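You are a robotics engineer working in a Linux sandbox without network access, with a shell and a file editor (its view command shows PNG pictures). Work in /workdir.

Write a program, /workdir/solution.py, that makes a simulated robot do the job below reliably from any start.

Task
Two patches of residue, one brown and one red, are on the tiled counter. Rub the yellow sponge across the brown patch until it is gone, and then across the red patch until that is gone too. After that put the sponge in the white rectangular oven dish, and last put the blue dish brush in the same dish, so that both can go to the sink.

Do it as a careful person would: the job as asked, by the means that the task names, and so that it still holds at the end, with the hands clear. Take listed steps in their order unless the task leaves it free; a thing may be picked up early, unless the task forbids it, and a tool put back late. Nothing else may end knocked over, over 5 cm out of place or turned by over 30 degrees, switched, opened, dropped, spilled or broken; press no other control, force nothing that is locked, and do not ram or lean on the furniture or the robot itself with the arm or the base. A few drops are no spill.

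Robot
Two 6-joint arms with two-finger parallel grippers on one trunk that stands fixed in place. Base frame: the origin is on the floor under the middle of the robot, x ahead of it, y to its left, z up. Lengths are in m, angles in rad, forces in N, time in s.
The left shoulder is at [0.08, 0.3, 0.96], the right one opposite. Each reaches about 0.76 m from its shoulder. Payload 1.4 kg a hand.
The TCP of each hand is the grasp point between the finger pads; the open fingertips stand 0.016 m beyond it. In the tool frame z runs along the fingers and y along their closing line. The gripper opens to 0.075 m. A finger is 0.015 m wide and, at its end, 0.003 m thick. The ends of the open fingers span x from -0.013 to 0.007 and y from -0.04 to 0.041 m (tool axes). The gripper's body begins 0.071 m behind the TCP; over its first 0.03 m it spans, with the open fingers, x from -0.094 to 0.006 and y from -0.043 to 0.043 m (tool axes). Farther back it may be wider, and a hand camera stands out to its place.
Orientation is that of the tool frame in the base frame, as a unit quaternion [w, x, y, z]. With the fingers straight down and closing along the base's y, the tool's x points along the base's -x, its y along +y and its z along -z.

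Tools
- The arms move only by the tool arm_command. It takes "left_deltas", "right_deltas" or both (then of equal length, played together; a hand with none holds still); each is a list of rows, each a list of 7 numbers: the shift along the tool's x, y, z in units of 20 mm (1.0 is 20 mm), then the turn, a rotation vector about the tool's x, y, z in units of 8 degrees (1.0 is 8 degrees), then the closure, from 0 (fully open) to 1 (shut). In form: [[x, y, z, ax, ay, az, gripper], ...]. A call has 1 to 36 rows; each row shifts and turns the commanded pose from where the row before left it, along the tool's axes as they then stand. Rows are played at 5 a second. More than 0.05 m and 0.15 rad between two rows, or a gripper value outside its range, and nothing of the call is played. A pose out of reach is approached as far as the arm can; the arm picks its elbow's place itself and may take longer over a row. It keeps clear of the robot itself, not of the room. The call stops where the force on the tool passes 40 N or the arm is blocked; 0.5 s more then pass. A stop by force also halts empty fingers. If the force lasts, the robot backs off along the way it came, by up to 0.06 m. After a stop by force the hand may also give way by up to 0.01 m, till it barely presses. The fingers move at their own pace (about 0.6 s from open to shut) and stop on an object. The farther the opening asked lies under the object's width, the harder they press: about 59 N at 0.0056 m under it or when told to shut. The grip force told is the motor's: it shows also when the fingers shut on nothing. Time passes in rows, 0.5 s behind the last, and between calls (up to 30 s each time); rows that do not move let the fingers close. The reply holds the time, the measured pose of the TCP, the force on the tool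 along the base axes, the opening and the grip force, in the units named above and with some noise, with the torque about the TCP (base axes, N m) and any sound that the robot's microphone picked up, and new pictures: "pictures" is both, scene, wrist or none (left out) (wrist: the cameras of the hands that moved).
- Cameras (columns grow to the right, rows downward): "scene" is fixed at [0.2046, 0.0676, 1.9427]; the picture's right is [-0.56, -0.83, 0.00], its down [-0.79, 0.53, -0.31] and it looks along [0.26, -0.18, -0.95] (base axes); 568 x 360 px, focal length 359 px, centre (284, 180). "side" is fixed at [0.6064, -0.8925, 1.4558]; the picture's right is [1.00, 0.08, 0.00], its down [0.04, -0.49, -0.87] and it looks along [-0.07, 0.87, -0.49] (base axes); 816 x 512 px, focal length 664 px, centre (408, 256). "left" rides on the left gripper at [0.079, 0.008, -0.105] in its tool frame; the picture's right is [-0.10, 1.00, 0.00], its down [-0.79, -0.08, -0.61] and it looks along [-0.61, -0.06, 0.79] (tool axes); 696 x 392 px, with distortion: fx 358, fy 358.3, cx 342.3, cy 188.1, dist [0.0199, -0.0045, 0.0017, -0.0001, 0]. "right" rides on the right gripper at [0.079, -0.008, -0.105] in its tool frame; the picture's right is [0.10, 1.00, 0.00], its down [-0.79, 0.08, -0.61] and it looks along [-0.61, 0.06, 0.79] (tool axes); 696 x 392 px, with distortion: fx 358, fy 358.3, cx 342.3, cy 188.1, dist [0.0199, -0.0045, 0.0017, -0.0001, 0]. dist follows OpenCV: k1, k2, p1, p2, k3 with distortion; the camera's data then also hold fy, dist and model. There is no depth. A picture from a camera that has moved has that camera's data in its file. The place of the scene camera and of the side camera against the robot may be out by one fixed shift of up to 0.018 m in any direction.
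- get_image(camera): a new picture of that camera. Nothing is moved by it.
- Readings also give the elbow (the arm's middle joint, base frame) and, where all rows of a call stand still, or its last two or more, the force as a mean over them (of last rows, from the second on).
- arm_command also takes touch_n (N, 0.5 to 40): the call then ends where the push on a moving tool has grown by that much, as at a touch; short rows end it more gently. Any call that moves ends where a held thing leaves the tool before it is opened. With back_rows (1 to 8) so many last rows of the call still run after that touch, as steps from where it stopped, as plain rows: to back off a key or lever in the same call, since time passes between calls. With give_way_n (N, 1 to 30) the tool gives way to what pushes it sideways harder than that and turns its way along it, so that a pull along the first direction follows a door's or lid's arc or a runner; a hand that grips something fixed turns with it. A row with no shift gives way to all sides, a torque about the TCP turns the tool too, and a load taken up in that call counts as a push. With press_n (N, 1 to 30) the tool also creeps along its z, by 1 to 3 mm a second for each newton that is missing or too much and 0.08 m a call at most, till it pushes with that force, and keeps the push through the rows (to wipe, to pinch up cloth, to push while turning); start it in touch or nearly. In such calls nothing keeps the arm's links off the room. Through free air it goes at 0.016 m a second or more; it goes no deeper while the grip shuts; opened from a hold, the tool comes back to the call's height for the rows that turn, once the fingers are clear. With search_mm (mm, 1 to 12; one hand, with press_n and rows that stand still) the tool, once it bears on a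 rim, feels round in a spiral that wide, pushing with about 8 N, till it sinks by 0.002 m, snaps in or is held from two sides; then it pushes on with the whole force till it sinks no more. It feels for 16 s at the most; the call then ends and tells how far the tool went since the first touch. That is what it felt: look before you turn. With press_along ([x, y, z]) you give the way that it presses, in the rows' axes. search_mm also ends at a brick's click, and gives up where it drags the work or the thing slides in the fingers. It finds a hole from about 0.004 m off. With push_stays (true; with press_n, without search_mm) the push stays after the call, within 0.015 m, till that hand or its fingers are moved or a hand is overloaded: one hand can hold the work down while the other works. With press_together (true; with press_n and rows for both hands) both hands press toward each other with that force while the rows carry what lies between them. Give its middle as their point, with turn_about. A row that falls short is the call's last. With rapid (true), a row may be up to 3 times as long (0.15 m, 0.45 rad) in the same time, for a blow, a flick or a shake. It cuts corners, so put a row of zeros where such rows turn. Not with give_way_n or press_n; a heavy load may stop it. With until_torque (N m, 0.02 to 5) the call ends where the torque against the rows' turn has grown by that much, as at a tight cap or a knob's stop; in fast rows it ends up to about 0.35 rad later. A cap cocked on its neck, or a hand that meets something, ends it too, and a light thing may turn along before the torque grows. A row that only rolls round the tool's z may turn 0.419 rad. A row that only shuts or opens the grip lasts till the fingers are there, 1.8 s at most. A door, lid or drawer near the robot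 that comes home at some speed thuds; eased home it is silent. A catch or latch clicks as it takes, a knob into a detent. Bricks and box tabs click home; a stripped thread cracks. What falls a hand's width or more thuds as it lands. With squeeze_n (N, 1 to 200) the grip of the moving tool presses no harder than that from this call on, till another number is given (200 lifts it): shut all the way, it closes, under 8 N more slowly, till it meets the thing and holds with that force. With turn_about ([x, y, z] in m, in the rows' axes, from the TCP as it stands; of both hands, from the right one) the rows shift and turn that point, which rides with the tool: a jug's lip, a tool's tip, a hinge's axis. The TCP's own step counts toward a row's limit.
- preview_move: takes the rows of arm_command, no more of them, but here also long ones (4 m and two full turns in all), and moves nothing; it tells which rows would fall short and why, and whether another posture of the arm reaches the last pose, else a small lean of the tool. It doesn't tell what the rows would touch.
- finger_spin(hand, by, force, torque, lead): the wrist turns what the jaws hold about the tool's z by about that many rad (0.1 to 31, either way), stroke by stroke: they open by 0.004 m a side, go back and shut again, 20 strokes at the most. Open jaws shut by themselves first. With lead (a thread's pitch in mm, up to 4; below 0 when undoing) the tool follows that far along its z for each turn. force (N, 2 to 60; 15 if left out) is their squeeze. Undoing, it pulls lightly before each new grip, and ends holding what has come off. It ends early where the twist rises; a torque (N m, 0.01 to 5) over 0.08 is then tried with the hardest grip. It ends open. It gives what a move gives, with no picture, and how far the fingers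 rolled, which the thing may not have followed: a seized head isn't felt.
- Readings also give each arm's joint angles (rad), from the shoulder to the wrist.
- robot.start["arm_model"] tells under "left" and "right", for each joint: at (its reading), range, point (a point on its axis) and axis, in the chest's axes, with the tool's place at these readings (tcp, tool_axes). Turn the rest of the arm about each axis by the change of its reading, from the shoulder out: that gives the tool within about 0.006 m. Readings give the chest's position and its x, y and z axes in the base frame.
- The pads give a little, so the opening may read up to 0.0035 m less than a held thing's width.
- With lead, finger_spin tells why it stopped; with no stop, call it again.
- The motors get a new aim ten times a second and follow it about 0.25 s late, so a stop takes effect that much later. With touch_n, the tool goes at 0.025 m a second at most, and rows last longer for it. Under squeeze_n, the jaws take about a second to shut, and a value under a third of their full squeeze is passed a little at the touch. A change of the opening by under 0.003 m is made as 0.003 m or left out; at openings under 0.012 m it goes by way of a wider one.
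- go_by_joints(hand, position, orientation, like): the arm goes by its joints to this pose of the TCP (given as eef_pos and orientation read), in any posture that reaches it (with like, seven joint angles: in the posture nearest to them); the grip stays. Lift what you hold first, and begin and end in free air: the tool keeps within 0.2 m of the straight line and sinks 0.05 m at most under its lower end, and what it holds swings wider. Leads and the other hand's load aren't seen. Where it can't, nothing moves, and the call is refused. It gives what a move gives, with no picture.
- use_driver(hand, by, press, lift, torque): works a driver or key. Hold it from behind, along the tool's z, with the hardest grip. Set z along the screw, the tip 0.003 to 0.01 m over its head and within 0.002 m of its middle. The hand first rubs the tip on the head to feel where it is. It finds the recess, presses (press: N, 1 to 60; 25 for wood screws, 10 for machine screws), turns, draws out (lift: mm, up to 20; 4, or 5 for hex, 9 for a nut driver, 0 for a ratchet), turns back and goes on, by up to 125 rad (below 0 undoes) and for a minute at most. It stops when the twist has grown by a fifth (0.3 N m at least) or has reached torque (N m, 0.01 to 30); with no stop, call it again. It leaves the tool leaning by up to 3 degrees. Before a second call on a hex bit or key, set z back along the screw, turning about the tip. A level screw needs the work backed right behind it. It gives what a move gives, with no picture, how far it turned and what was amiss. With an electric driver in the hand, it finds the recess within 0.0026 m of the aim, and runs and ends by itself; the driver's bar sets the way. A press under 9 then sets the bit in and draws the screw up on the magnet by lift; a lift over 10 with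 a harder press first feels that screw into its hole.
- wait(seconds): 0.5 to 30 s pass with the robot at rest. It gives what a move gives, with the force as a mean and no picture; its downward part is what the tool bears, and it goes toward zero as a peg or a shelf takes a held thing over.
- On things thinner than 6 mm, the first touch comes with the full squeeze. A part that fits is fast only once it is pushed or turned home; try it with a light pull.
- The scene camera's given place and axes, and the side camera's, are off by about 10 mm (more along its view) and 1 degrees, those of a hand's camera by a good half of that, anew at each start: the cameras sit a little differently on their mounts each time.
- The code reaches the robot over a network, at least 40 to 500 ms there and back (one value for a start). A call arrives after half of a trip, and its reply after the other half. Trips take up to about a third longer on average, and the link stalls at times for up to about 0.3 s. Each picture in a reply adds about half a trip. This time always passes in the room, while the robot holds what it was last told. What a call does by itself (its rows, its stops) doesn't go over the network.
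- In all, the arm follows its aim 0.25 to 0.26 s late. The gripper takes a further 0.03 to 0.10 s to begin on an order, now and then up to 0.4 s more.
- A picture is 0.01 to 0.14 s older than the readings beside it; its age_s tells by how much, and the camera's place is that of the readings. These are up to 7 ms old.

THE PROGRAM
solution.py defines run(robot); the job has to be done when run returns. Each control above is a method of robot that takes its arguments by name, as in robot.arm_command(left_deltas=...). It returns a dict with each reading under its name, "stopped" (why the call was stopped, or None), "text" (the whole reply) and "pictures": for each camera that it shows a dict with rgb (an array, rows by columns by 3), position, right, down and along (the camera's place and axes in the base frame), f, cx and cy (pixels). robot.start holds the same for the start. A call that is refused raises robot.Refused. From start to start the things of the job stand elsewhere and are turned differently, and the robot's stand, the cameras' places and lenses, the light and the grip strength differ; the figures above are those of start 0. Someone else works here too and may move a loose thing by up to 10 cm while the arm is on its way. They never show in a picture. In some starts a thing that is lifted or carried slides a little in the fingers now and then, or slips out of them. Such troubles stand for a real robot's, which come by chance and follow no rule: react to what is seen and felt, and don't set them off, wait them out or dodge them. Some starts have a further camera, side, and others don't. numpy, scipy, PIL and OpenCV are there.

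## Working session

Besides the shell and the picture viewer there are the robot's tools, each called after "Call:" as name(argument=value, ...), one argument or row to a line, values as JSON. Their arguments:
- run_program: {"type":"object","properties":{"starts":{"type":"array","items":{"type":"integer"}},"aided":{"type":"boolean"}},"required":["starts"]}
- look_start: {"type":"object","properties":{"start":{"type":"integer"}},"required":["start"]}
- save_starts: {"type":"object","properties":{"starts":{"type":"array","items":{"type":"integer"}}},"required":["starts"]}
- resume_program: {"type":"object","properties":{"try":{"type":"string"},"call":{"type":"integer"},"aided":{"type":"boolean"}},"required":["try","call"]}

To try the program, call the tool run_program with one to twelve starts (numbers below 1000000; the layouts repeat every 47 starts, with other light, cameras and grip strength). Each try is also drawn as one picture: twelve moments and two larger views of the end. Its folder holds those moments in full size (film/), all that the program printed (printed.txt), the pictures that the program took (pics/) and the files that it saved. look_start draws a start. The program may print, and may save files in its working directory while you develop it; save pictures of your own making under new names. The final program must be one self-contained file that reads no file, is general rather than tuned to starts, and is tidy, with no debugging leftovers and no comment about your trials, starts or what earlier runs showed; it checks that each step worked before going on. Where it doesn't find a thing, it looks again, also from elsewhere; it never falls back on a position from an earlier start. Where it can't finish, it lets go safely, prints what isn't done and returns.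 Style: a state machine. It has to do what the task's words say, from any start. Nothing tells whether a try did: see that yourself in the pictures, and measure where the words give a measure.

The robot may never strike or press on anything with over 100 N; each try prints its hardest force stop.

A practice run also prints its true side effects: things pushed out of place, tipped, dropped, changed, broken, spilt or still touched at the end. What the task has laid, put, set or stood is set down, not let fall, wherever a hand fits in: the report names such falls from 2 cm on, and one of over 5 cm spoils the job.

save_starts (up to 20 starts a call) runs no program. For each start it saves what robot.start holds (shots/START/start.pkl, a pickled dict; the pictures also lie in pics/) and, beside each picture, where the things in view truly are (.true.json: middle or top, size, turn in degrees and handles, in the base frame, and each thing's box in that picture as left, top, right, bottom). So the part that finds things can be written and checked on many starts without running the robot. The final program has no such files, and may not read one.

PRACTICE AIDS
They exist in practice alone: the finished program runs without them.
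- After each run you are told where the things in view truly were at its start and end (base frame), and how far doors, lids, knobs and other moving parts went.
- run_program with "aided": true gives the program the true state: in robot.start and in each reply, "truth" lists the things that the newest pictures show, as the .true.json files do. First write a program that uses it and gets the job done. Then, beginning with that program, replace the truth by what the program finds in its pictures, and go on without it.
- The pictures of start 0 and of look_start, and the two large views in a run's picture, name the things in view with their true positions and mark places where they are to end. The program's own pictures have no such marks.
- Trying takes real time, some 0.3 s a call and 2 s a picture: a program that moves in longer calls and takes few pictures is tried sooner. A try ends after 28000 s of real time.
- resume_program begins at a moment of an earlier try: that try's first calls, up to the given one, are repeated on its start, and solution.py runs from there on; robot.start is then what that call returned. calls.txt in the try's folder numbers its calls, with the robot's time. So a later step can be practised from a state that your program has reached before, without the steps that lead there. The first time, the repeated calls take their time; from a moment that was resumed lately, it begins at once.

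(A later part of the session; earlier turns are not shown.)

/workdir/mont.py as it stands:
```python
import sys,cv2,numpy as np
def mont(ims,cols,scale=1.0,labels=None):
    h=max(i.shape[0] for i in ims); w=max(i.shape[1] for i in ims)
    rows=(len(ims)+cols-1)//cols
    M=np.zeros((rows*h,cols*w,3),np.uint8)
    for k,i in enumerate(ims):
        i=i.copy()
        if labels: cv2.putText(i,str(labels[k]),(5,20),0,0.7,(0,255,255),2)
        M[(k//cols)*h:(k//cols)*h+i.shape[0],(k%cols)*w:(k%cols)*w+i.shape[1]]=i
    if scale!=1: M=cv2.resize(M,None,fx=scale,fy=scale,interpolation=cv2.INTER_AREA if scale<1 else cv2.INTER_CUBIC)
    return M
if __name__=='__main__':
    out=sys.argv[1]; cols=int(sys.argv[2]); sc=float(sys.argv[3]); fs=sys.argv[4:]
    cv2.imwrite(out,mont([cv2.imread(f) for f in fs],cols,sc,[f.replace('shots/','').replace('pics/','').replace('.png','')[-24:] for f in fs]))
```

View /workdir/v/a.png

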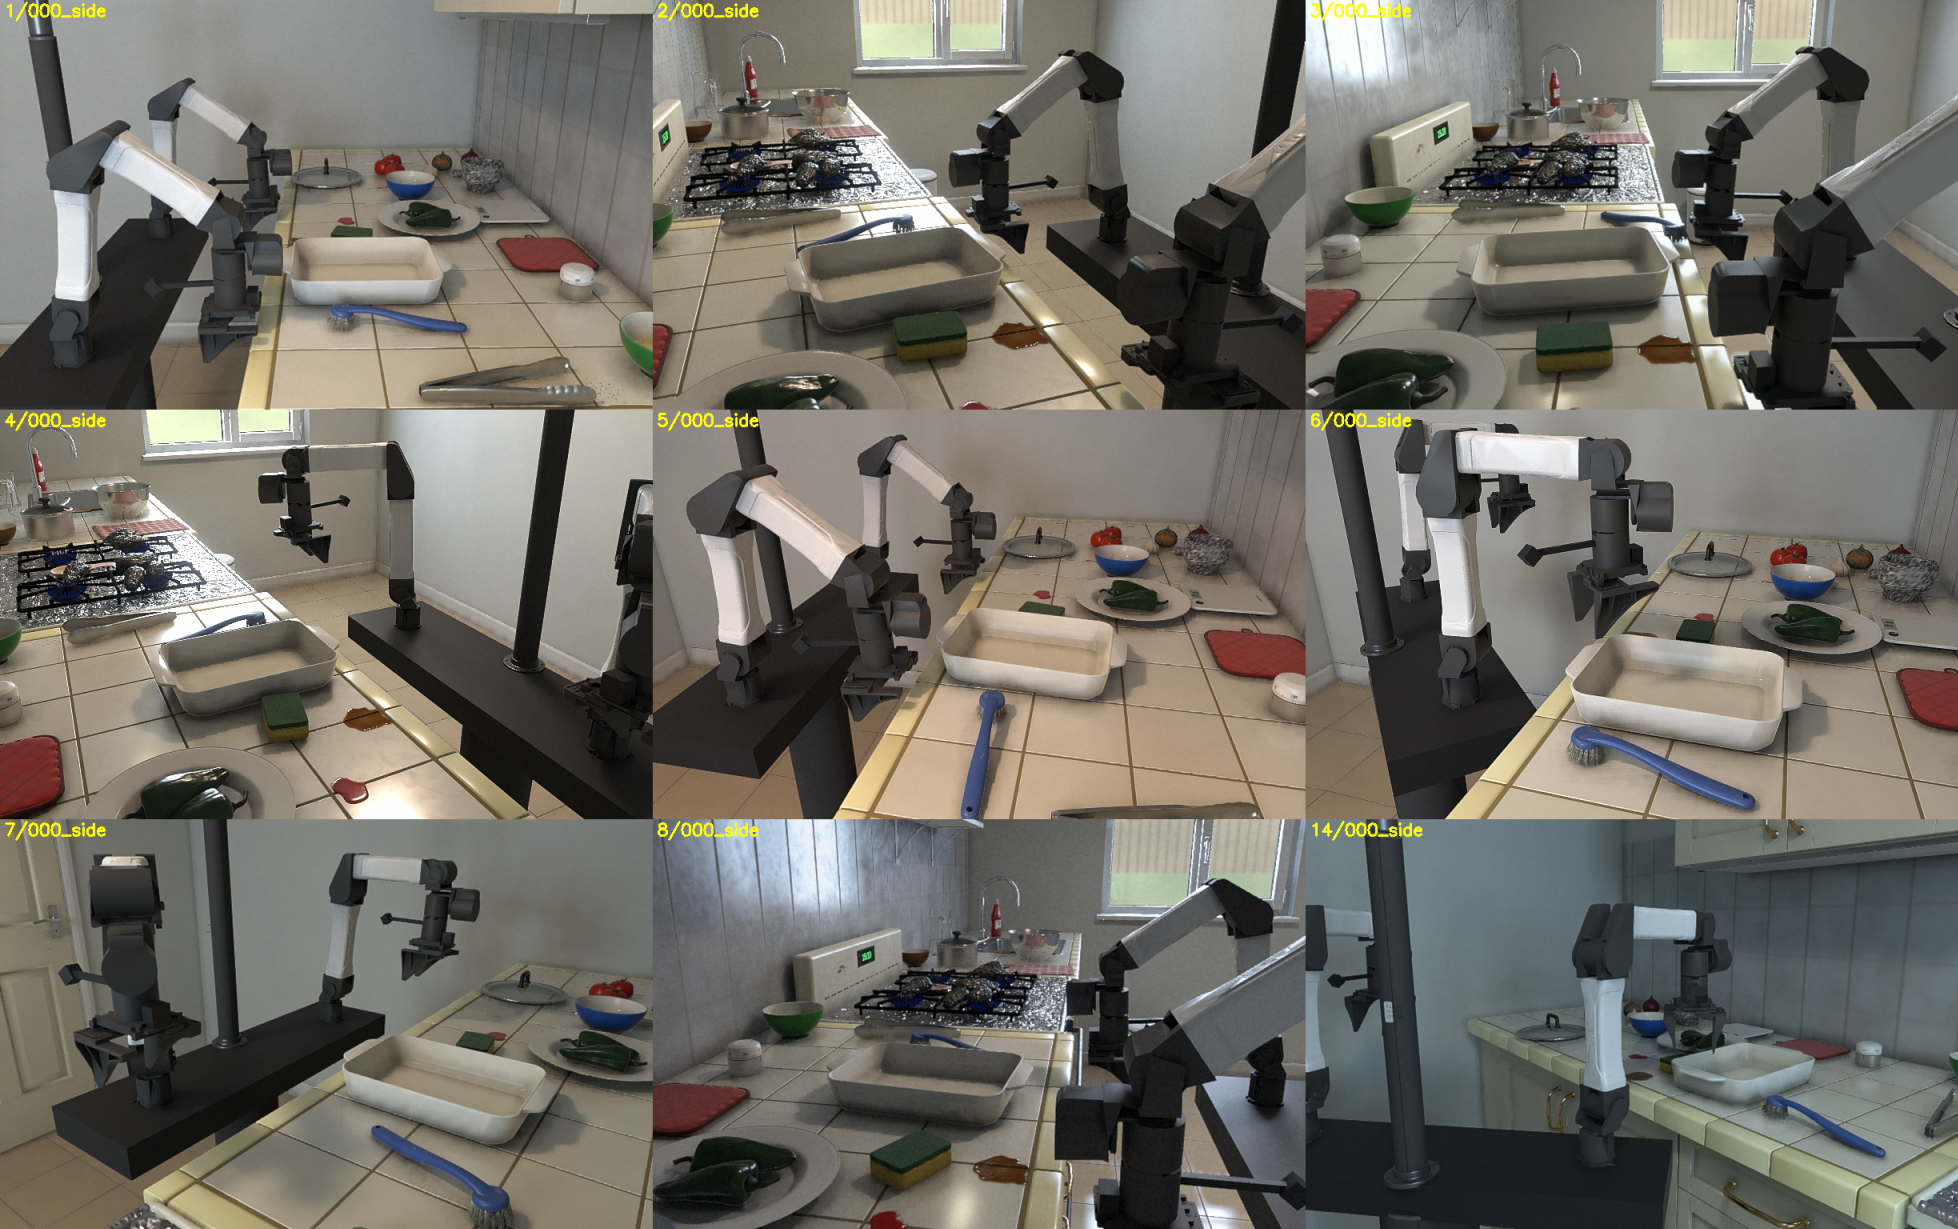

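View /workdir/v/b.png

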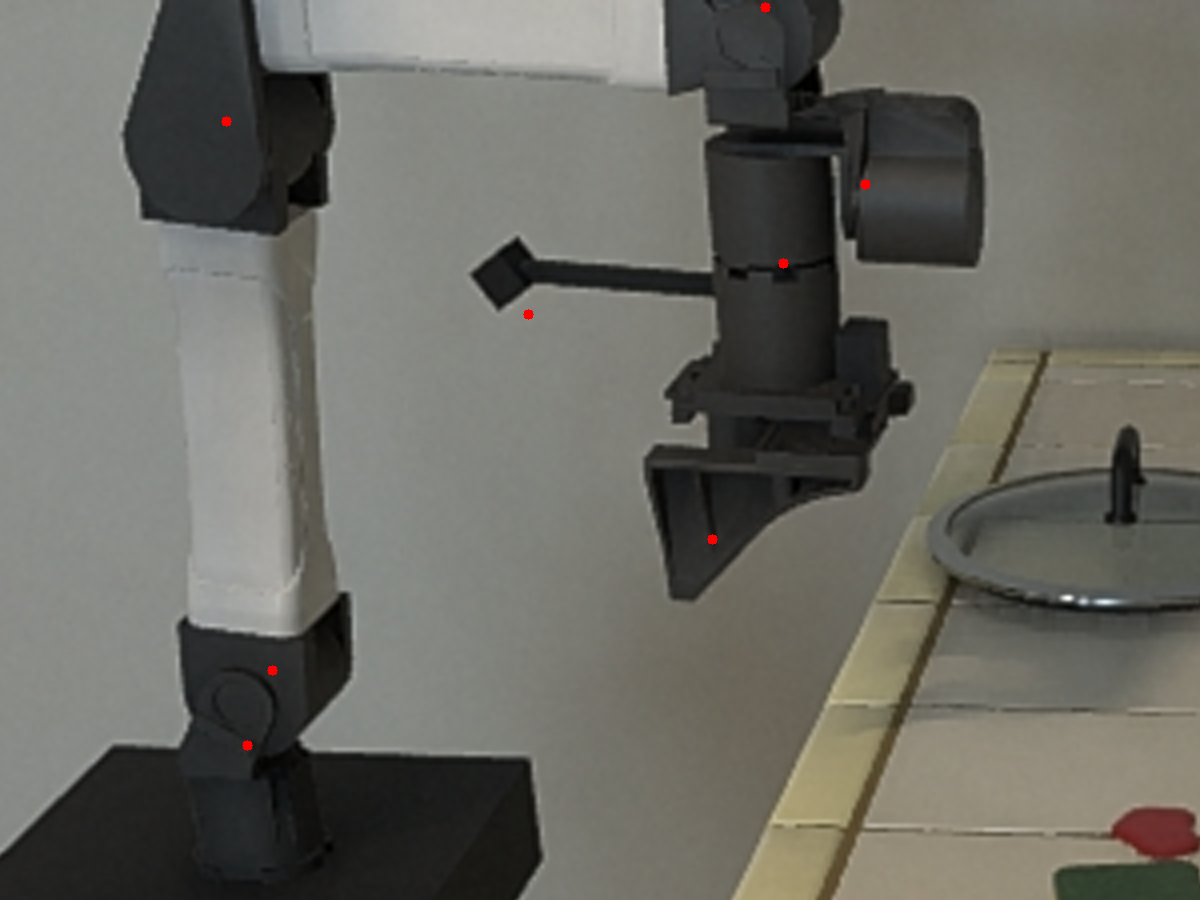

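```bash
cd /workdir; cat > kin.py <<'E'
import numpy as np,pickle,json,os
from scipy.spatial.transform import Rotation as Rot
def load(s):
    d=pickle.load(open(f'/workdir/shots/{s}/start.pkl','rb'))
    t={x['name']:x for x in json.load(open(f'/workdir/shots/{s}/pics/000_scene.true.json'))['things']}
    return d,t
STARTS=sorted(map(int,os.listdir('/workdir/shots')))
def fk(m,q):
    R=np.eye(3);p=np.zeros(3);pts=[]
    for i in range(7):
        a=np.array(m['axis'][i]);c=np.array(m['point'][i])
        pts.append(R@c+p)
        if not a.any(): continue
        Ri=Rot.from_rotvec(a/np.linalg.norm(a)*(q[i]-m['at'][i])).as_matrix()
        p=R@(c-Ri@c)+p;R=R@Ri
    return R@m['tcp']+p+[0,0,.96],R@np.array(m['tool_axes']).T,np.array(pts)+[0,0,.96]
if __name__=='__main__':
    for s in (0,1,4):
      d,t=load(s)
      for h in('left','right'):
        m=d['arm_model'][h]
        p,R,pts=fk(m,[0,0,0,np.pi/2,np.pi/2,np.pi/2,0])
        print(h,p.round(4),R.round(3).tolist(),pts.round(4).tolist())
    m=d['arm_model']['left']
    for i in (0,1,3,4,5,6):
        q=np.array([0,0,0,np.pi/2,np.pi/2,np.pi/2,0]);q[i]+=.3
        print(i,[fk(d['arm_model'][h],q)[0].round(3) for h in('left','right')])
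E
python3 kin.py
```

```text
left [0.281  0.2999 1.0437] [[-1.0, 0.0, -0.0], [0.0, 1.0, 0.0], [0.0, 0.0, -1.0]] [[0.06, 0.3, 0.9191], [0.08, 0.3, 0.96], [0.08, 0.3, 0.96], [0.08, 0.3, 1.224], [0.325, 0.3, 1.2839], [0.3645, 0.3, 1.21], [0.325, 0.2999, 1.1746]]
right [ 0.281  -0.3     1.0437] [[-1.0, -0.0, -0.0], [-0.0, 1.0, -0.0], [0.0, -0.0, -1.0]] [[0.06, -0.3, 0.9191], [0.08, -0.2999, 0.96], [0.08, -0.2999, 0.96], [0.08, -0.2999, 1.224], [0.325, -0.2999, 1.284], [0.3645, -0.3, 1.2099], [0.325, -0.3, 1.1747]]
left [0.281  0.3    1.0437] [[-1.0, -0.0, 0.0], [0.0, 1.0, 0.0], [-0.0, 0.0, -1.0]] [[0.06, 0.3, 0.9191], [0.08, 0.3, 0.96], [0.08, 0.3, 0.96], [0.08, 0.2999, 1.224], [0.325, 0.3, 1.284], [0.3644, 0.3, 1.21], [0.3249, 0.3, 1.1747]]
right [ 0.2811 -0.3     1.0436] [[-1.0, 0.0, -0.0], [0.0, 1.0, 0.0], [0.0, 0.0, -1.0]] [[0.06, -0.3, 0.9191], [0.08, -0.3, 0.96], [0.08, -0.3, 0.96], [0.0801, -0.3, 1.224], [0.3251, -0.3, 1.284], [0.3646, -0.3, 1.21], [0.325, -0.3, 1.1747]]
left [0.281  0.3    1.0437] [[-1.0, 0.0, -0.0], [0.0, 1.0, -0.0], [0.0, -0.0, -1.0]] [[0.06, 0.3, 0.9191], [0.08, 0.3, 0.96], [0.08, 0.3, 0.96], [0.08, 0.2999, 1.224], [0.325, 0.3, 1.2839], [0.3645, 0.3, 1.21], [0.325, 0.3, 1.1746]]
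right [ 0.2809 -0.3     1.0437] [[-1.0, 0.0, -0.0], [0.0, 1.0, -0.0], [0.0, 0.0, -1.0]] [[0.06, -0.3, 0.9191], [0.08, -0.3, 0.96], [0.08, -0.3, 0.96], [0.0801, -0.3, 1.224], [0.325, -0.2999, 1.284], [0.3645, -0.3, 1.21], [0.325, -0.3, 1.1747]]
0 [array([0.271, 0.235, 1.044]), array([ 0.271, -0.235,  1.044])]
1 [array([0.297, 0.3  , 0.981]), array([ 0.297, -0.3  ,  0.981])]
3 [array([0.219, 0.3  , 0.992]), array([ 0.219, -0.3  ,  0.992])]
4 [array([0.212, 0.3  , 1.067]), array([ 0.212, -0.3  ,  1.067])]
5 [array([0.281, 0.349, 1.051]), array([ 0.281, -0.349,  1.051])]
6 [array([0.283, 0.287, 1.044]), array([ 0.283, -0.287,  1.044])]
```

```bash
cd /workdir; cat >> kin.py <<'E'

UP,FORE,FA=0.264,np.hypot(.245,.06),np.arctan2(.06,.245)
LO=np.array([-2.583,-1.536,0.035,-1.536,0.035,-2.059]);HI=np.array([3.019,2.059,3.054,1.536,3.107,2.059])
def ik(side,p,R):
    """returns q (left convention), extension"""
    s=1 if side=='left' else -1
    W=p-R@np.array([.044,0,.1663])
    dx=W[...,0]-.06;dy=W[...,1]-.3*s
    az=np.arctan2(dy,dx);r=np.hypot(dx,dy)-.02;h=W[...,2]-.96
    er=np.stack([np.cos(az),np.sin(az),0*az],-1);et=np.stack([-np.sin(az),np.cos(az),0*az],-1)
    z=R[...,2];zr=(z*er).sum(-1);zt=(z*et).sum(-1);zz=z[...,2]
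    pitch=np.arctan2(zr,-zz);q6=np.arcsin(np.clip(zt,-1,1))
    r5=r-.074*np.sin(pitch);h5=h+.074*np.cos(pitch)
    D=np.hypot(r5,h5)
    bend=np.arccos(np.clip((D*D-UP*UP-FORE*FORE)/(2*UP*FORE),-1,1))
    q2=np.arctan2(r5,h5)-np.arctan2(FORE*np.sin(bend),UP+FORE*np.cos(bend))
    q4=bend+FA
    q5=np.pi*1.5-pitch-q2-q4
    q5=q5-np.pi/2+np.pi/2
    x0=-(er*np.cos(pitch)[...,None]+np.array([0,0,1.])*np.sin(pitch)[...,None])
    x=R[...,0]
    q7=np.arctan2((np.cross(x0,x)*z).sum(-1),(x0*x).sum(-1))
    return np.stack([-s*az,q2,q4,q5-np.pi/2+0*q5,np.pi/2+s*q6,-s*q7],-1),D
E
cat > t1.py <<'E'
from kin import *
d,t=load(0)
rng=np.random.default_rng(0)
for h in('left','right'):
  for k in range(3):
    q=np.array([0,0.3,0,1.2,1.0,np.pi/2,0])+rng.uniform(-.4,.4,7);q[2]=0
    p,R,_=fk(d['arm_model'][h],q)
    print(np.delete(q,2).round(3),ik(h,p,R)[0].round(3))
E
python3 t1.py
```

```text
[0.11  0.116 0.813 1.251 1.901 0.085] [0.11  0.116 0.814 1.25  1.901 0.085]
[ 0.184  0.335  1.453  0.602  1.857 -0.373] [ 0.184  0.335  1.453  0.602  1.857 -0.373]
[ 0.184  0.041  1.233  0.84   1.509 -0.377] [ 0.184  0.04   1.233  0.84   1.509 -0.377]
[-0.301  0.436  1.292  0.907  1.969  0.385] [-0.3    0.437  1.292  0.907  1.969  0.385]
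[0.148 0.42  1.111 0.708 1.748 0.02 ] [0.149 0.421 1.111 0.708 1.748 0.02 ]
[-0.152  0.289  1.547  0.886  1.628 -0.143] [-0.152  0.289  1.547  0.887  1.628 -0.142]
```

```bash
cd /workdir; cat > t2.py <<'E'
from kin import *
def tool(yaw,pitch,roll=0):
    # heading: fingers lean toward 'yaw' for pitch>0 ; roll about heading
    yaw,pitch,roll=np.broadcast_arrays(yaw,pitch,roll)
    return (Rot.from_euler('ZXY',np.stack([yaw,roll,np.pi-pitch],-1).reshape(-1,3))).as_matrix().reshape(yaw.shape+(3,3))
def ok(side,p,R,Dm=.508):
    q,D=ik(side,p,R)
    return (D<Dm)&((q>LO+.08)&(q<HI-.08)).all(-1)
def best(side,c,ax,offs,z,maxp=42):
    out=[]
    for yaw in(ax,ax+np.pi):
      for off in offs:
        P,Ro=np.meshgrid(np.radians(np.arange(-50,maxp+1,2)),np.radians(np.arange(-40,41,2)))
        R=tool(yaw,P,Ro);p=np.array([c[0]+off*np.cos(ax),c[1]+off*np.sin(ax),z])
        m=ok(side,p,R)
        cost=np.where(m,abs(Ro)*5+abs(P),99)
        i=np.unravel_index(cost.argmin(),cost.shape)
        if m[i]: out.append((cost[i],round(np.degrees(yaw+np.pi)%360-180),round(np.degrees(P[i])),round(np.degrees(Ro[i])),off))
    return min(out)[1:] if out else None
if __name__=='__main__':
  for s in range(47):
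    d,t=load(s)
    c=np.array(t['sponge']['corners']);e=c[1]-c[0];e2=c[2]-c[1]
    if np.hypot(*e[:2])<np.hypot(*e2[:2]): e=e2
    ax=np.arctan2(e[1],e[0]);b=t['dish brush']
    print(s,t['sponge']['centre'][:2],round(np.degrees(ax)%180),'L',best('left',t['sponge']['centre'],ax,[0],.934),'R',best('right',t['sponge']['centre'],ax,[0],.934),'| brush',b['centre'][:2],b['yaw'],best('right',b['centre'],np.radians(b['yaw']),[0],.935),best('right',b['centre'],np.radians(b['yaw']),[-.04,.04],.935))
E
python3 t2.py
```

```text
0 [0.531, 0.105] 101 L (-79, 24, 0, 0) R (-79, -50, 10, 0) | brush [0.604, -0.37] -10.0 (-10, 28, 0, 0) (-10, 18, 0, -0.04)
1 [0.587, 0.095] 164 L (-16, 30, 0, 0) R (-16, 42, 28, 0) | brush [0.645, -0.297] 174.0 (-6, 36, 0, 0) (-6, 26, 0, 0.04)
2 [0.598, 0.086] 176 L (-4, 34, 0, 0) R (-4, 42, 28, 0) | brush [0.635, -0.332] -166.0 (14, 34, 0, 0) (14, 26, 0, 0.04)
3 [0.591, 0.164] 6 L (6, 28, 0, 0) R None | brush [0.483, -0.328] 132.0 (-48, 0, 0, 0) (-48, 0, 0, 0.04)
4 [0.549, 0.056] 77 L (77, -8, -12, 0) R (77, 42, -8, 0) | brush [0.549, -0.34] -174.0 (6, 14, 0, 0) (6, 6, 0, 0.04)
5 [0.591, 0.036] 167 L (-13, 38, 0, 0) R (-13, 40, 18, 0) | brush [0.55, -0.432] 93.0 (93, -18, 0, 0) (93, -20, 0, -0.04)
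6 [0.49, -0.405] 45 L None R (45, 2, 0, 0) | brush [0.214, -0.707] 125.0 (-55, 4, 0, 0) (-55, 0, 0, 0.04)
7 [0.525, 0.166] 98 L (98, -4, 0, 0) R (98, 42, -28, 0) | brush [0.626, -0.276] -23.0 (-23, 34, 0, 0) (-23, 24, 0, -0.04)
8 [0.638, 0.173] 61 L (-119, -16, 20, 0) R None | brush [0.68, -0.31] -16.0 (-16, 42, 4, 0) (-16, 36, 0, -0.04)
9 [0.588, 0.047] 170 L (-10, 36, 0, 0) R (-10, 42, 18, 0) | brush [0.626, -0.363] 173.0 (-7, 32, 0, 0) (-7, 22, 0, 0.04)
10 [0.533, 0.116] 94 L (94, -10, 0, 0) R (94, 42, -20, 0) | brush [0.55, -0.353] -162.0 (18, 16, 0, 0) (18, 8, 0, 0.04)
11 [0.541, 0.178] 84 L (84, -2, -4, 0) R (84, 42, -34, 0) | brush [0.565, -0.262] 8.0 (8, 18, 0, 0) (8, 8, 0, -0.04)
12 [0.589, 0.115] 159 L (-21, 30, 0, 0) R (159, -34, -32, 0) | brush [0.541, -0.303] -14.0 (-14, 12, 0, 0) (-14, 4, 0, -0.04)
13 [0.604, 0.12] 95 L (95, -46, -4, 0) R (-85, -34, 36, 0) | brush [0.498, -0.348] -148.0 (32, 4, 0, 0) (32, 0, 0, 0.04)
14 [0.474, -0.431] 135 L None R (-45, 4, 0, 0) | brush [0.113, -0.696] 41.0 (-139, 0, 0, 0) (-139, 0, 0, -0.04)
15 [0.584, 0.089] 7 L (7, 34, 0, 0) R (7, 42, 24, 0) | brush [0.57, -0.439] 67.0 (-113, -4, 10, 0) (-113, -8, 10, 0.04)
16 [0.634, 0.123] 6 L (6, 40, 0, 0) R None | brush [0.63, -0.334] -149.0 (31, 36, 0, 0) (31, 28, 0, 0.04)
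17 [0.665, 0.15] 89 L (89, -6, -30, 0) R None | brush [0.551, -0.317] 165.0 (-15, 14, 0, 0) (-15, 6, 0, 0.04)
18 [0.552, 0.075] 79 L (79, -12, -10, 0) R (79, 42, -12, 0) | brush [0.61, -0.339] 153.0 (-27, 30, 0, 0) (-27, 20, 0, 0.04)
19 [0.59, 0.075] 4 L (4, 36, 0, 0) R (4, 42, 22, 0) | brush [0.499, -0.422] -47.0 (-47, 6, 0, 0) (-47, 0, 0, -0.04)
20 [0.59, 0.097] 111 L (-69, 42, 0, 0) R (-69, 0, 40, 0) | brush [0.555, -0.39] -71.0 (109, -8, 0, 0) (109, -4, 0, -0.04)
21 [0.592, 0.155] 90 L (90, -2, -14, 0) R None | brush [0.653, -0.298] 177.0 (-3, 36, 0, 0) (-3, 28, 0, 0.04)
22 [0.637, 0.113] 18 L (18, 42, -6, 0) R None | brush [0.536, -0.366] 146.0 (-34, 12, 0, 0) (-34, 4, 0, 0.04)
23 [0.579, 0.069] 103 L (-77, 42, 2, 0) R (-77, -12, 30, 0) | brush [0.634, -0.351] 176.0 (-4, 34, 0, 0) (-4, 24, 0, 0.04)
24 [0.586, 0.043] 168 L (-12, 36, 0, 0) R (-12, 40, 18, 0) | brush [0.55, -0.459] -110.0 (-110, 0, 10, 0) (-110, -2, 8, -0.04)
25 [0.638, 0.108] 27 L (27, 42, -10, 0) R None | brush [0.672, -0.272] 165.0 (-15, 42, 0, 0) (-15, 34, 0, 0.04)
26 [0.539, 0.103] 175 L (-5, 20, 0, 0) R (-5, 42, 16, 0) | brush [0.527, -0.403] -73.0 (107, -4, 0, 0) (107, 0, 0, -0.04)
27 [0.589, 0.062] 151 L (-29, 34, 0, 0) R (151, -20, -28, 0) | brush [0.514, -0.333] -156.0 (24, 6, 0, 0) (24, 0, 0, 0.04)
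28 [0.592, 0.063] 90 L (90, -46, -6, 0) R (90, 40, -26, 0) | brush [0.654, -0.391] -173.0 (7, 40, 0, 0) (7, 30, 0, 0.04)
29 [0.593, 0.25] 173 L (-7, 24, 0, 0) R None | brush [0.587, -0.275] -175.0 (5, 22, 0, 0) (5, 14, 0, 0.04)
30 [0.644, 0.154] 52 L (-128, -42, 14, 0) R None | brush [0.639, -0.303] 173.0 (-7, 34, 0, 0) (-7, 26, 0, 0.04)
31 [0.592, 0.113] 1 L (1, 32, 0, 0) R (1, 42, 32, 0) | brush [0.525, -0.379] 122.0 (-58, 10, 0, 0) (-58, 4, 0, 0.04)
32 [0.603, 0.069] 100 L (-80, 42, 10, 0) R (-80, -26, 32, 0) | brush [0.573, -0.394] 23.0 (23, 24, 0, 0) (23, 14, 0, -0.04)
33 [0.61, 0.055] 97 L (97, -40, -6, 0) R (-83, -20, 32, 0) | brush [0.54, -0.304] 164.0 (-16, 12, 0, 0) (-16, 4, 0, 0.04)
34 [0.639, 0.106] 86 L (86, 0, -28, 0) R None | brush [0.544, -0.316] -26.0 (-26, 12, 0, 0) (-26, 6, 0, -0.04)
35 [0.585, 0.061] 102 L (-78, 40, 6, 0) R (-78, -12, 30, 0) | brush [0.598, -0.374] 157.0 (-23, 26, 0, 0) (-23, 18, 0, 0.04)
36 [0.591, 0.058] 162 L (-18, 34, 0, 0) R (-18, 40, 24, 0) | brush [0.669, -0.347] 17.0 (17, 42, 0, 0) (17, 34, 0, -0.04)
37 [0.582, 0.029] 106 L (-74, 42, 4, 0) R (-74, -4, 28, 0) | brush [0.545, -0.475] -58.0 (-58, 22, 0, 0) (-58, 14, 0, -0.04)
38 [0.594, 0.16] 23 L (23, 32, 0, 0) R None | brush [0.527, -0.356] 68.0 (-112, -2, 0, 0) (-112, 0, 0, -0.04)
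39 [0.595, 0.079] 2 L (2, 36, 0, 0) R (2, 42, 26, 0) | brush [0.512, -0.382] 17.0 (17, 8, 0, 0) (17, 2, 0, -0.04)
40 [0.59, 0.08] 0 L (0, 34, 0, 0) R (0, 42, 24, 0) | brush [0.576, -0.302] -179.0 (1, 20, 0, 0) (1, 10, 0, 0.04)
41 [0.545, 0.143] 0 L (0, 18, 0, 0) R (0, 42, 26, 0) | brush [0.572, -0.346] 18.0 (18, 20, 0, 0) (18, 12, 0, -0.04)
42 [0.545, 0.163] 80 L (80, 0, -6, 0) R (80, 42, -32, 0) | brush [0.532, -0.358] 82.0 (-98, 0, 4, 0) (-98, -2, 2, 0.04)
43 [0.53, 0.072] 0 L (0, 22, 0, 0) R (0, 42, 4, 0) | brush [0.547, -0.381] -155.0 (25, 16, 0, 0) (25, 8, 0, 0.04)
44 [0.523, -0.404] 44 L None R (44, 12, 0, 0) | brush [0.184, -0.669] 128.0 (-52, 0, 0, 0) (-52, 0, 0, 0.04)
45 [0.64, 0.147] 125 L (-55, 42, 6, 0) R None | brush [0.627, -0.274] 173.0 (-7, 32, 0, 0) (-7, 22, 0, 0.04)
46 [0.504, -0.414] 32 L None R (32, 8, 0, 0) | brush [0.226, -0.728] 121.0 (-59, 8, 0, 0) (-59, 2, 0, 0.04)
```

```bash
cd /workdir; cat > solution.py <<'E'
import numpy as np, os, pickle, time
from scipy.spatial.transform import Rotation as Rot
np.set_printoptions(precision=4,suppress=True,linewidth=200)
def quat(q): return Rot.from_quat([q[1],q[2],q[3],q[0]]).as_matrix()
def tool(yaw,pitch,roll=0): return Rot.from_euler('ZXY',[yaw,roll,180-pitch],degrees=True).as_matrix()
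def run(robot):
    print(os.getcwd(), os.listdir('.'), os.path.exists('/workdir/kin.py'), [a for a in dir(robot) if a[0]!='_'])
    r=robot.start; print(r.get('truth'))
    h='left'
    cp=np.array(r[h+'_eef_pos']);cR=quat(r[h+'_orientation'])
    log=[]
    def go(p,R,g=0,step=.03,**k):
        nonlocal cp,cR
        p=np.array(p);rv=Rot.from_matrix(cR.T@R).as_rotvec()
        n=int(max(1,np.ceil(np.linalg.norm(p-cp)/step),np.ceil(np.linalg.norm(rv)/.12)))
        rows=[];d=(p-cp)/n
        for i in range(n):
            rows.append(list(cR.T@d/.02)+list(np.degrees(rv/n)/8)+[g])
            cR=cR@Rot.from_rotvec(rv/n).as_matrix()
        cp=p
        r=robot.arm_command(**{h+'_deltas':rows},**k)
        print('t',r['time_s'],'cmd',p,'err',np.array(r[h+'_eef_pos'])-p,np.degrees(Rot.from_matrix(quat(r[h+'_orientation'])@R.T).as_rotvec()),'F',r[h+'_contact_force'],r['stopped'])
        log.append(r)
        return r
    r=go(cp+[0,0,0],cR); print(r['text']); print(r.keys())
    go([.3,.3,1.1],cR)
    for i in range(3): go(cp,cR)
    r=go([.45,.15,1.1],tool(-16,15),pictures='both');print(r['text']); print(r.keys())
    for i in range(3): go(cp,cR)
    go([.53,.11,1.05],tool(-16,30),pictures='both')
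    go([.56,.10,1.0],tool(-16,32),pictures='both')
    go([.587,.095,.98],tool(-16,34),pictures='both')
    go([.587,.095,.98],tool(-16,34),g=1,pictures='wrist')
    go([.55,.095,1.05],tool(-16,34),g=0)
    print(robot.preview_move(left_deltas=[[0,0,10,0,0,0,0]]))
    r=robot.get_image(camera='side');print(r.keys(), r['text'])
    r=robot.wait(seconds=1);print(r['text'])
    r=go([.8,.095,1.05],tool(-16,34),g=0);print(r['text'])
    r=go([.5,.095,1.05],tool(-16,34),g=0);print(r['text'])
    pickle.dump(log,open('log.pkl','wb'))
E
```

```text
(no output)
```

Call:
run_program(
  starts=[1],
  aided=true,
)

```text
start 1: the program ran to its end; ended at 26 s after 19 calls; force stops 0; side effects: none; picture: runs/004_start1/film.png
truly, at the start (base frame, m): sponge middle [0.587, 0.095, 0.928]; oven dish middle [0.6, -0.12, 0.942], turned 0.0 degrees; dish brush middle [0.645, -0.297, 0.932], turned 174.0 degrees; top drawer middle [0.628, -0.335, 0.78], slid to 0.0 (shut 0.0, open 0.475); left front burner knob middle [0.414, -0.645, 0.832], turned to 128.0 degrees (shut 0.0, open 170.0); second drawer middle [0.628, -0.335, 0.636], slid to 0.0 (shut 0.0, open 0.475); glass pot lid middle [0.53, 0.65, 0.949], turned -90.0 degrees; right pan cupboard door middle [0.429, 0.135, 0.51], turned to 0.0 degrees (shut 0.0, open 108.0)
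truly, at the end (base frame, m): sponge middle [0.605, 0.084, 0.945]; oven dish middle [0.6, -0.12, 0.942], turned 0.0 degrees; dish brush middle [0.645, -0.297, 0.932], turned 174.0 degrees; top drawer middle [0.628, -0.335, 0.78], slid to 0.0 (shut 0.0, open 0.475); left front burner knob middle [0.414, -0.645, 0.832], turned to 128.0 degrees (shut 0.0, open 170.0); second drawer middle [0.628, -0.335, 0.636], slid to 0.0 (shut 0.0, open 0.475)
truly, parts that move: top drawer slides from 0 (shut) to 475 (open) mm: 0 at the start, 0 to 0 on the way, 0 at the end; left front burner knob turns from 0 (shut) to 170 (open) degrees: 128 at the start, 128 to 128 on the way, 128 at the end; second drawer slides from 0 (shut) to 475 (open) mm: 0 at the start, 0 to 0 on the way, 0 at the end; right pan cupboard door turns from 0 (shut) to 108 (open) degrees: 0 at the start, 0 to 0 on the way, 0 at the end
_joint angles: [0.412, 0.674, 0.0, 1.009, 0.873, 1.641, 0.103]
left_elbow: [0.2288, 0.226, 1.1661]
right_eef_pos: [0.3063, -0.298, 0.8846]
right_orientation: [0.002, -0.005, 1.0, 0.003]
right_contact_force: [0.2, 0.3, -0.5]
right_mean force: [0.27, -0.04, 0.0]
right_torque: [0.0, 0.02, 0.01]
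right_opening: 0.075
right_finger_force: 0.2
right_joint angles: [0.005, 0.138, 0.0, 2.065, 0.934, 1.566, -0.003]
right_elbow: [0.1161, -0.3003, 1.222]
chest position: [0.0, -0.0001, 0.96]
chest axes: [[1.0, 0.0, 0.0], [0.0, 1.0, 0.0], [0.0, 0.0, 1.0]]
t 22.7 cmd [0.8   0.095 1.05 ] err [-0.2093 -0.0047 -0.079 ] [0.7293 1.2753 0.0491] F [0.9, -0.1, 0.6] None
time_s: 22.7
left_eef_pos: [0.5907, 0.0903, 0.971]
left_orientation: [0.278, 0.134, 0.95, -0.036]
left_contact_force: [0.9, -0.1, 0.6]
left_torque: [0.0, 0.04, 0.06]
left_opening: 0.075
left_finger_force: 0.1
left_joint angles: [0.387, 1.073, 0.0, 0.281, 1.222, 1.634, 0.087]
left_elbow: [0.2929, 0.2051, 1.086]
left hand out of reach, approached as far as the arm can: row 2 (row 2: the arm can't take that pose from this posture; short by 0.01 m and 0.0 rad)
right_eef_pos: [0.3063, -0.2981, 0.8846]
right_orientation: [0.002, -0.005, 1.0, 0.003]
right_contact_force: [-0.3, -0.1, -0.6]
right_torque: [-0.02, 0.0, -0.02]
right_opening: 0.075
right_finger_force: 0.0
right_joint angles: [0.005, 0.138, 0.0, 2.065, 0.934, 1.566, -0.003]
right_elbow: [0.1161, -0.3003, 1.222]
left joints allow a turn about the tool's z of: [2.094, -1.92]
chest position: [0.0, -0.0001, 0.96]
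chest axes: [[1.0, 0.0, 0.0], [0.0, 1.0, 0.0], [0.0, 0.0, 1.0]]
t 25.6 cmd [0.5   0.095 1.05 ] err [-0.2027 -0.0043 -0.0684] [-0.5572 -0.4843 -0.5013] F [4.1, -2.8, 2.4] None
time_s: 25.6
left_eef_pos: [0.2973, 0.0907, 0.9816]
left_orientation: [0.294, 0.136, 0.945, -0.046]
left_contact_force: [4.1, -2.8, 2.4]
left_torque: [-0.07, -0.05, -0.07]
left_opening: 0.075
left_finger_force: 0.0
left_joint angles: [0.812, -0.175, 0.0, 2.039, 0.737, 1.854, 0.447]
left_elbow: [0.0421, 0.3189, 1.2201]
right_eef_pos: [0.3063, -0.298, 0.8846]
right_orientation: [0.002, -0.005, 1.0, 0.003]
right_contact_force: [0.1, 0.0, -0.3]
right_torque: [-0.01, 0.01, 0.02]
right_opening: 0.075
right_finger_force: 0.1
right_joint angles: [0.005, 0.138, 0.0, 2.065, 0.934, 1.566, -0.003]
right_elbow: [0.1161, -0.3003, 1.222]
left joints allow a turn about the tool's z of: [2.618, -1.571]
chest position: [0.0, -0.0001, 0.96]
chest axes: [[1.0, 0.0, 0.0], [0.0, 1.0, 0.0], [0.0, 0.0, 1.0]]
```

```bash
cd /workdir; ls runs/004_start1 runs/004_start1/pics; grep -v -E '^(left_|right_|chest|time_s)' runs/004_start1/printed.txt | cut -c1-700; cat runs/004_start1/calls.txt | cut -c1-200 | head -5
```

```text
runs/004_start1:
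calls.txt
film
film.png
log.pkl
pics
printed.txt
solution.py

runs/004_start1/pics:
000_left.json
000_left.png
000_right.json
000_right.png
000_scene.json
000_scene.png
000_side.json
000_side.png
007_left.json
007_left.png
007_scene.json
007_scene.png
011_left.json
011_left.png
011_scene.json
011_scene.png
012_left.json
012_left.png
012_scene.json
012_scene.png
013_left.json
013_left.png
013_scene.json
013_scene.png
014_left.json
014_left.png
017_side.json
017_side.png
/workdir/runs/004_start1 ['.link', 'solution.py', 'printed.txt', 'pics'] True ['Refused', 'start']
[{'name': 'sponge', 'centre': [0.587, 0.095, 0.928], 'corners': [[0.638, 0.112, 0.929], [0.552, 0.136, 0.941], [0.536, 0.078, 0.915], [0.622, 0.054, 0.915]], 'top_z': 0.944}, {'name': 'oven dish', 'centre': [0.6, -0.12, 0.942], 'size': [0.35, 0.22, 0.06], 'yaw': 0.0, 'tilt': 0, 'foot_top_z': [0.912, 0.972], 'handles': [[0.433, -0.12, 0.968], [0.767, -0.12, 0.968]]}, {'name': 'dish brush', 'centre': [0.645, -0.297, 0.932], 'size': [0.25, 0.05, 0.039], 'yaw': 174.0, 'tilt': 0, 'foot_top_z': [0.912, 0.951], 'handles': [[0.71, -0.304, 0.925]]}, {'name': 'top drawer', 'centre': [0.628, -0.335, 0.78], 'handles': [[0.38, -0.335, 0.797]], 'moves': 'slides', 'axis': [-1.0, 0.0, 0.0], 'now': 0.0, 'shu
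t 0.9 cmd [0.3021 0.2982 0.8881] err [-0.0001 -0.0001  0.    ] [-0.0008 -0.0003 -0.1146] F [0.3, 0.1, -0.1] None
left joints allow a turn about the tool's z of: [2.094, -2.094]
dict_keys(['stopped', 'text', 'time_s', 'left_eef_pos', 'left_orientation', 'left_contact_force', 'left_mean force', 'left_torque', 'left_opening', 'left_finger_force', 'left_joint angles', 'left_elbow', 'right_eef_pos', 'right_orientation', 'right_contact_force', 'right_mean force', 'right_torque', 'right_opening', 'right_finger_force', 'right_joint angles', 'right_elbow', "left joints allow a turn about the tool's z of", 'chest position', 'chest axes', 'truth', 'pictures'])
t 2.8 cmd [0.3 0.3 1.1] err [ 0.0002 -0.002  -0.0696] [-0.0015 -0.2295 -0.1139] F [-4.0, -0.6, -3.3] None
t 3.8 cmd [0.3 0.3 1.1] err [ 0.0003 -0.0019 -0.0695] [-0.0015 -0.2295 -0.1139] F [-3.7, -1.1, -2.1] None
t 4.8 cmd [0.3 0.3 1.1] err [ 0.0003 -0.0019 -0.0695] [-0.0015 -0.2295 -0.1139] F [-3.6, -0.1, -1.7] None
t 5.7 cmd [0.3 0.3 1.1] err [ 0.0004 -0.0019 -0.0695] [-0.0015 -0.2295 -0.1139] F [-3.6, -0.9, -2.9] None
t 8.1 cmd [0.45 0.15 1.1 ] err [-0.0018  0.0006 -0.0697] [ 0.0076 -0.0833  0.0053] F [-10.3, 4.2, -6.2] None
left joints allow a turn about the tool's z of: [2.094, -1.92]
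dict_keys(['stopped', 'text', 'time_s', 'left_eef_pos', 'left_orientation', 'left_contact_force', 'left_torque', 'left_opening', 'left_finger_force', 'left_joint angles', 'left_elbow', 'right_eef_pos', 'right_orientation', 'right_contact_force', 'right_torque', 'right_opening', 'right_finger_force', 'right_joint angles', 'right_elbow', "left joints allow a turn about the tool's z of", 'chest position', 'chest axes', 'truth', 'pictures'])
t 9.3 cmd [0.45 0.15 1.1 ] err [-0.0018  0.0005 -0.0695] [ 0.0076 -0.0833  0.0053] F [-5.9, 2.7, -3.3] None
t 10.3 cmd [0.45 0.15 1.1 ] err [-0.0018  0.0005 -0.0695] [ 0.0076 -0.0833  0.0053] F [-5.2, 2.6, -3.4] None
t 11.2 cmd [0.45 0.15 1.1 ] err [-0.0017  0.0004 -0.0695] [ 0.0076 -0.0833  0.0053] F [-5.7, 2.2, -3.7] None
t 12.9 cmd [0.53 0.11 1.05] err [ 0.0017  0.0007 -0.0636] [-0.1834 -0.4337  0.0102] F [6.4, -1.5, 2.7] None
t 14.3 cmd [0.56 0.1  1.  ] err [-0.0003  0.0015 -0.0571] [ 0.1792 -0.9809  0.3056] F [-5.8, 2.9, -0.4] None
t 15.8 cmd [0.587 0.095 0.98 ] err [-0.0021 -0.0003 -0.0569] [-0.003  -0.7835 -0.0759] F [-6.6, 2.4, 2.5] None
t 17.4 cmd [0.587 0.095 0.98 ] err [ 0.002  -0.0018 -0.0555] [-0.3692 -1.574  -0.0316] F [-6.2, 3.4, 1.0] None
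t 18.9 cmd [0.55  0.095 1.05 ] err [-0.0003 -0.001  -0.0754] [ 0.1193  0.1522 -0.4414] F [7.5, -2.2, 1.5] None
{'stopped': None, 'text': 'left hand would fall short: row 1 (row 1: the arm is stretched; short by 0.03 m and 0.0 rad; no clear posture reaches the last pose from here; it does with the tool turned by [-0.07, -0.244, 0.0] rad about the base axes)', 'left hand would fall short': 'row 1 (row 1: the arm is stretched; short by 0.03 m and 0.0 rad; no clear posture reaches the last pose from here; it does with the tool turned by [-0.07, -0.244, 0.0] rad about the base axes)', 'truth': [{'name': 'sponge', 'centre': [0.605, 0.084, 0.945], 'corners': [[0.654, 0.083, 0.964], [0.565, 0.112, 0.963], [0.556, 0.084, 0.925], [0.644, 0.055, 0.926]], 'top_z': 0.977}, {'name': 'oven dish', 'centre': [0.6, -0
dict_keys(['stopped', 'text', 'taken', 'truth', 'pictures']) taken
t 22.7 cmd [0.8   0.095 1.05 ] err [-0.2093 -0.0047 -0.079 ] [0.7293 1.2753 0.0491] F [0.9, -0.1, 0.6] None
left hand out of reach, approached as far as the arm can: row 2 (row 2: the arm can't take that pose from this posture; short by 0.01 m and 0.0 rad)
left joints allow a turn about the tool's z of: [2.094, -1.92]
t 25.6 cmd [0.5   0.095 1.05 ] err [-0.2027 -0.0043 -0.0684] [-0.5572 -0.4843 -0.5013] F [4.1, -2.8, 2.4] None
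left joints allow a turn about the tool's z of: [2.618, -1.571]
1 0.9 s arm_command
2 2.8 s arm_command
3 3.8 s arm_command
4 4.8 s arm_command
5 5.7 s arm_command
```

View /workdir/runs/004_start1/film.png

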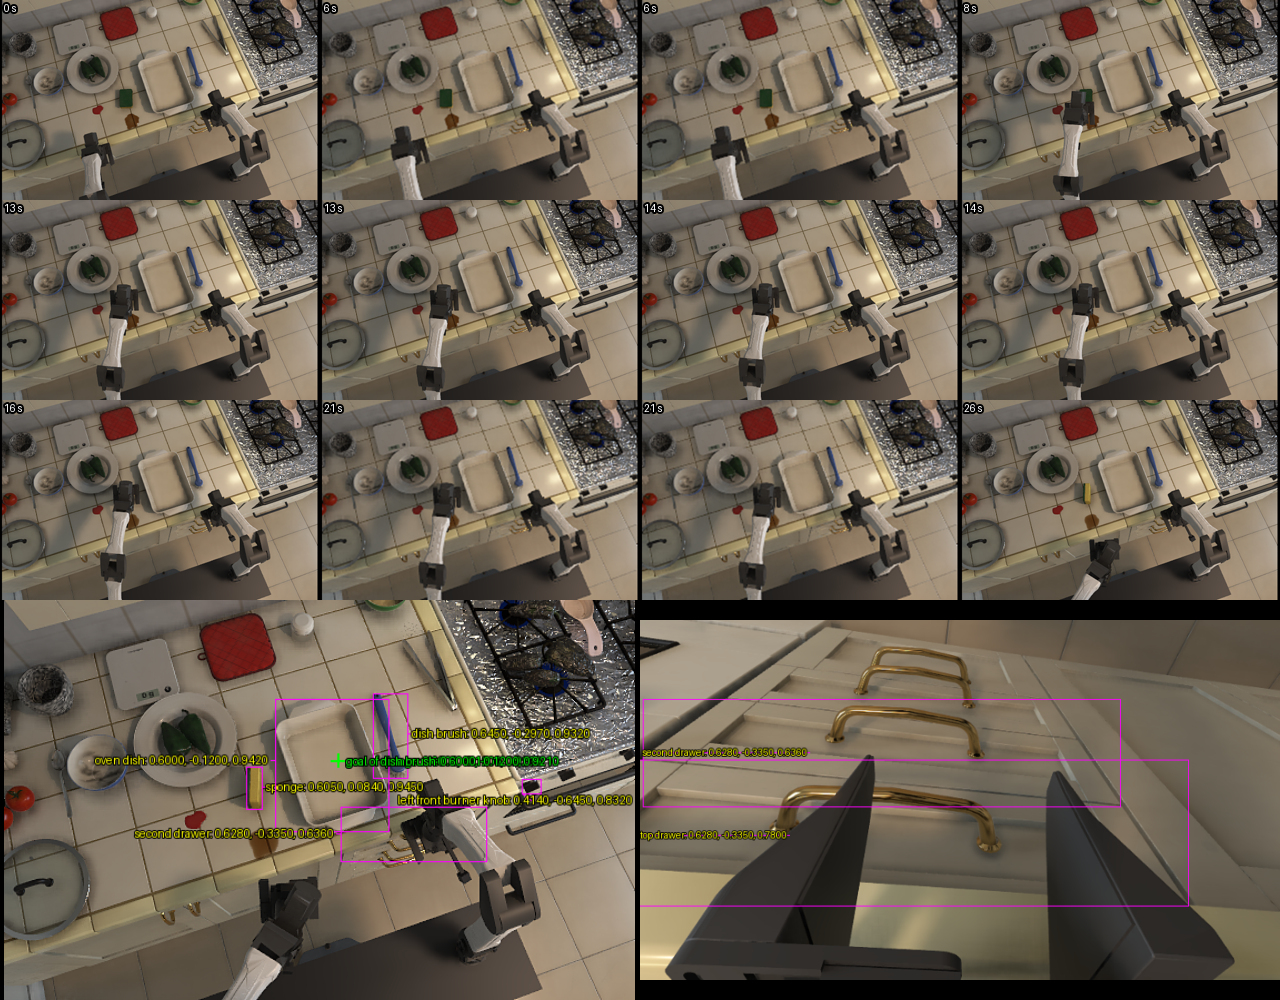

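```bash
cd /workdir; R=runs/004_start1/pics; python3 mont.py v/a.png 2 1 $R/0{07,11,12,13,14}_left.png $R/017_side.png; python3 -c "
import pickle
L=pickle.load(open('runs/004_start1/log.pkl','rb'))
print(L[1]['text'])
for r in L[9:14]: print(r['left_eef_pos'],r['left_opening'],r['left_finger_force'],r['truth'][0])
"
```

```text
time_s: 2.8
left_eef_pos: [0.3002, 0.298, 1.0304]
left_orientation: [-0.005, 0.004, 1.0, -0.003]
left_contact_force: [-4.0, -0.6, -3.3]
left_torque: [-0.01, -0.03, 0.04]
left_opening: 0.075
left_finger_force: 0.0
left_joint angles: [0.003, 0.072, 0.0, 1.552, 1.529, 1.566, -0.003]
left_elbow: [0.099, 0.3, 1.223]
left hand out of reach, approached as far as the arm can: row 6 (row 6: joint 4 at its end (1 is at the shoulder); short by 0.017 m and 0.0 rad)
right_eef_pos: [0.3063, -0.298, 0.8845]
right_orientation: [0.002, -0.005, 1.0, 0.003]
right_contact_force: [-0.3, 0.8, -0.4]
right_torque: [0.02, 0.0, -0.01]
right_opening: 0.075
right_finger_force: 0.1
right_joint angles: [0.005, 0.138, 0.0, 2.066, 0.934, 1.566, -0.003]
right_elbow: [0.1161, -0.3003, 1.222]
left joints allow a turn about the tool's z of: [1.92, -1.92]
chest position: [0.0, -0.0001, 0.96]
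chest axes: [[1.0, 0.0, 0.0], [0.0, 1.0, 0.0], [0.0, 0.0, 1.0]]
[0.5317, 0.1107, 0.9864] 0.075 0.1 {'name': 'sponge', 'centre': [0.587, 0.095, 0.928], 'corners': [[0.638, 0.112, 0.929], [0.552, 0.136, 0.941], [0.536, 0.078, 0.915], [0.622, 0.054, 0.915]], 'top_z': 0.944}
[0.5597, 0.1015, 0.9429] 0.075 0.1 {'name': 'sponge', 'centre': [0.589, 0.095, 0.93], 'corners': [[0.641, 0.111, 0.94], [0.559, 0.138, 0.938], [0.537, 0.078, 0.922], [0.622, 0.052, 0.92]], 'top_z': 0.949}
[0.5849, 0.0947, 0.9231] 0.0749 0.0 {'name': 'sponge', 'centre': [0.603, 0.086, 0.945], 'corners': [[0.652, 0.079, 0.927], [0.569, 0.122, 0.925], [0.555, 0.094, 0.964], [0.637, 0.051, 0.963]], 'top_z': 0.977}
[0.589, 0.0932, 0.9245] 0.0104 49.9 {'name': 'sponge', 'centre': [0.604, 0.082, 0.945], 'corners': [[0.654, 0.082, 0.926], [0.567, 0.108, 0.927], [0.557, 0.081, 0.925], [0.643, 0.052, 0.963]], 'top_z': 0.979}
[0.5497, 0.094, 0.9746] 0.075 0.0 {'name': 'sponge', 'centre': [0.605, 0.084, 0.945], 'corners': [[0.654, 0.083, 0.964], [0.565, 0.112, 0.963], [0.556, 0.084, 0.925], [0.644, 0.055, 0.926]], 'top_z': 0.977}
```

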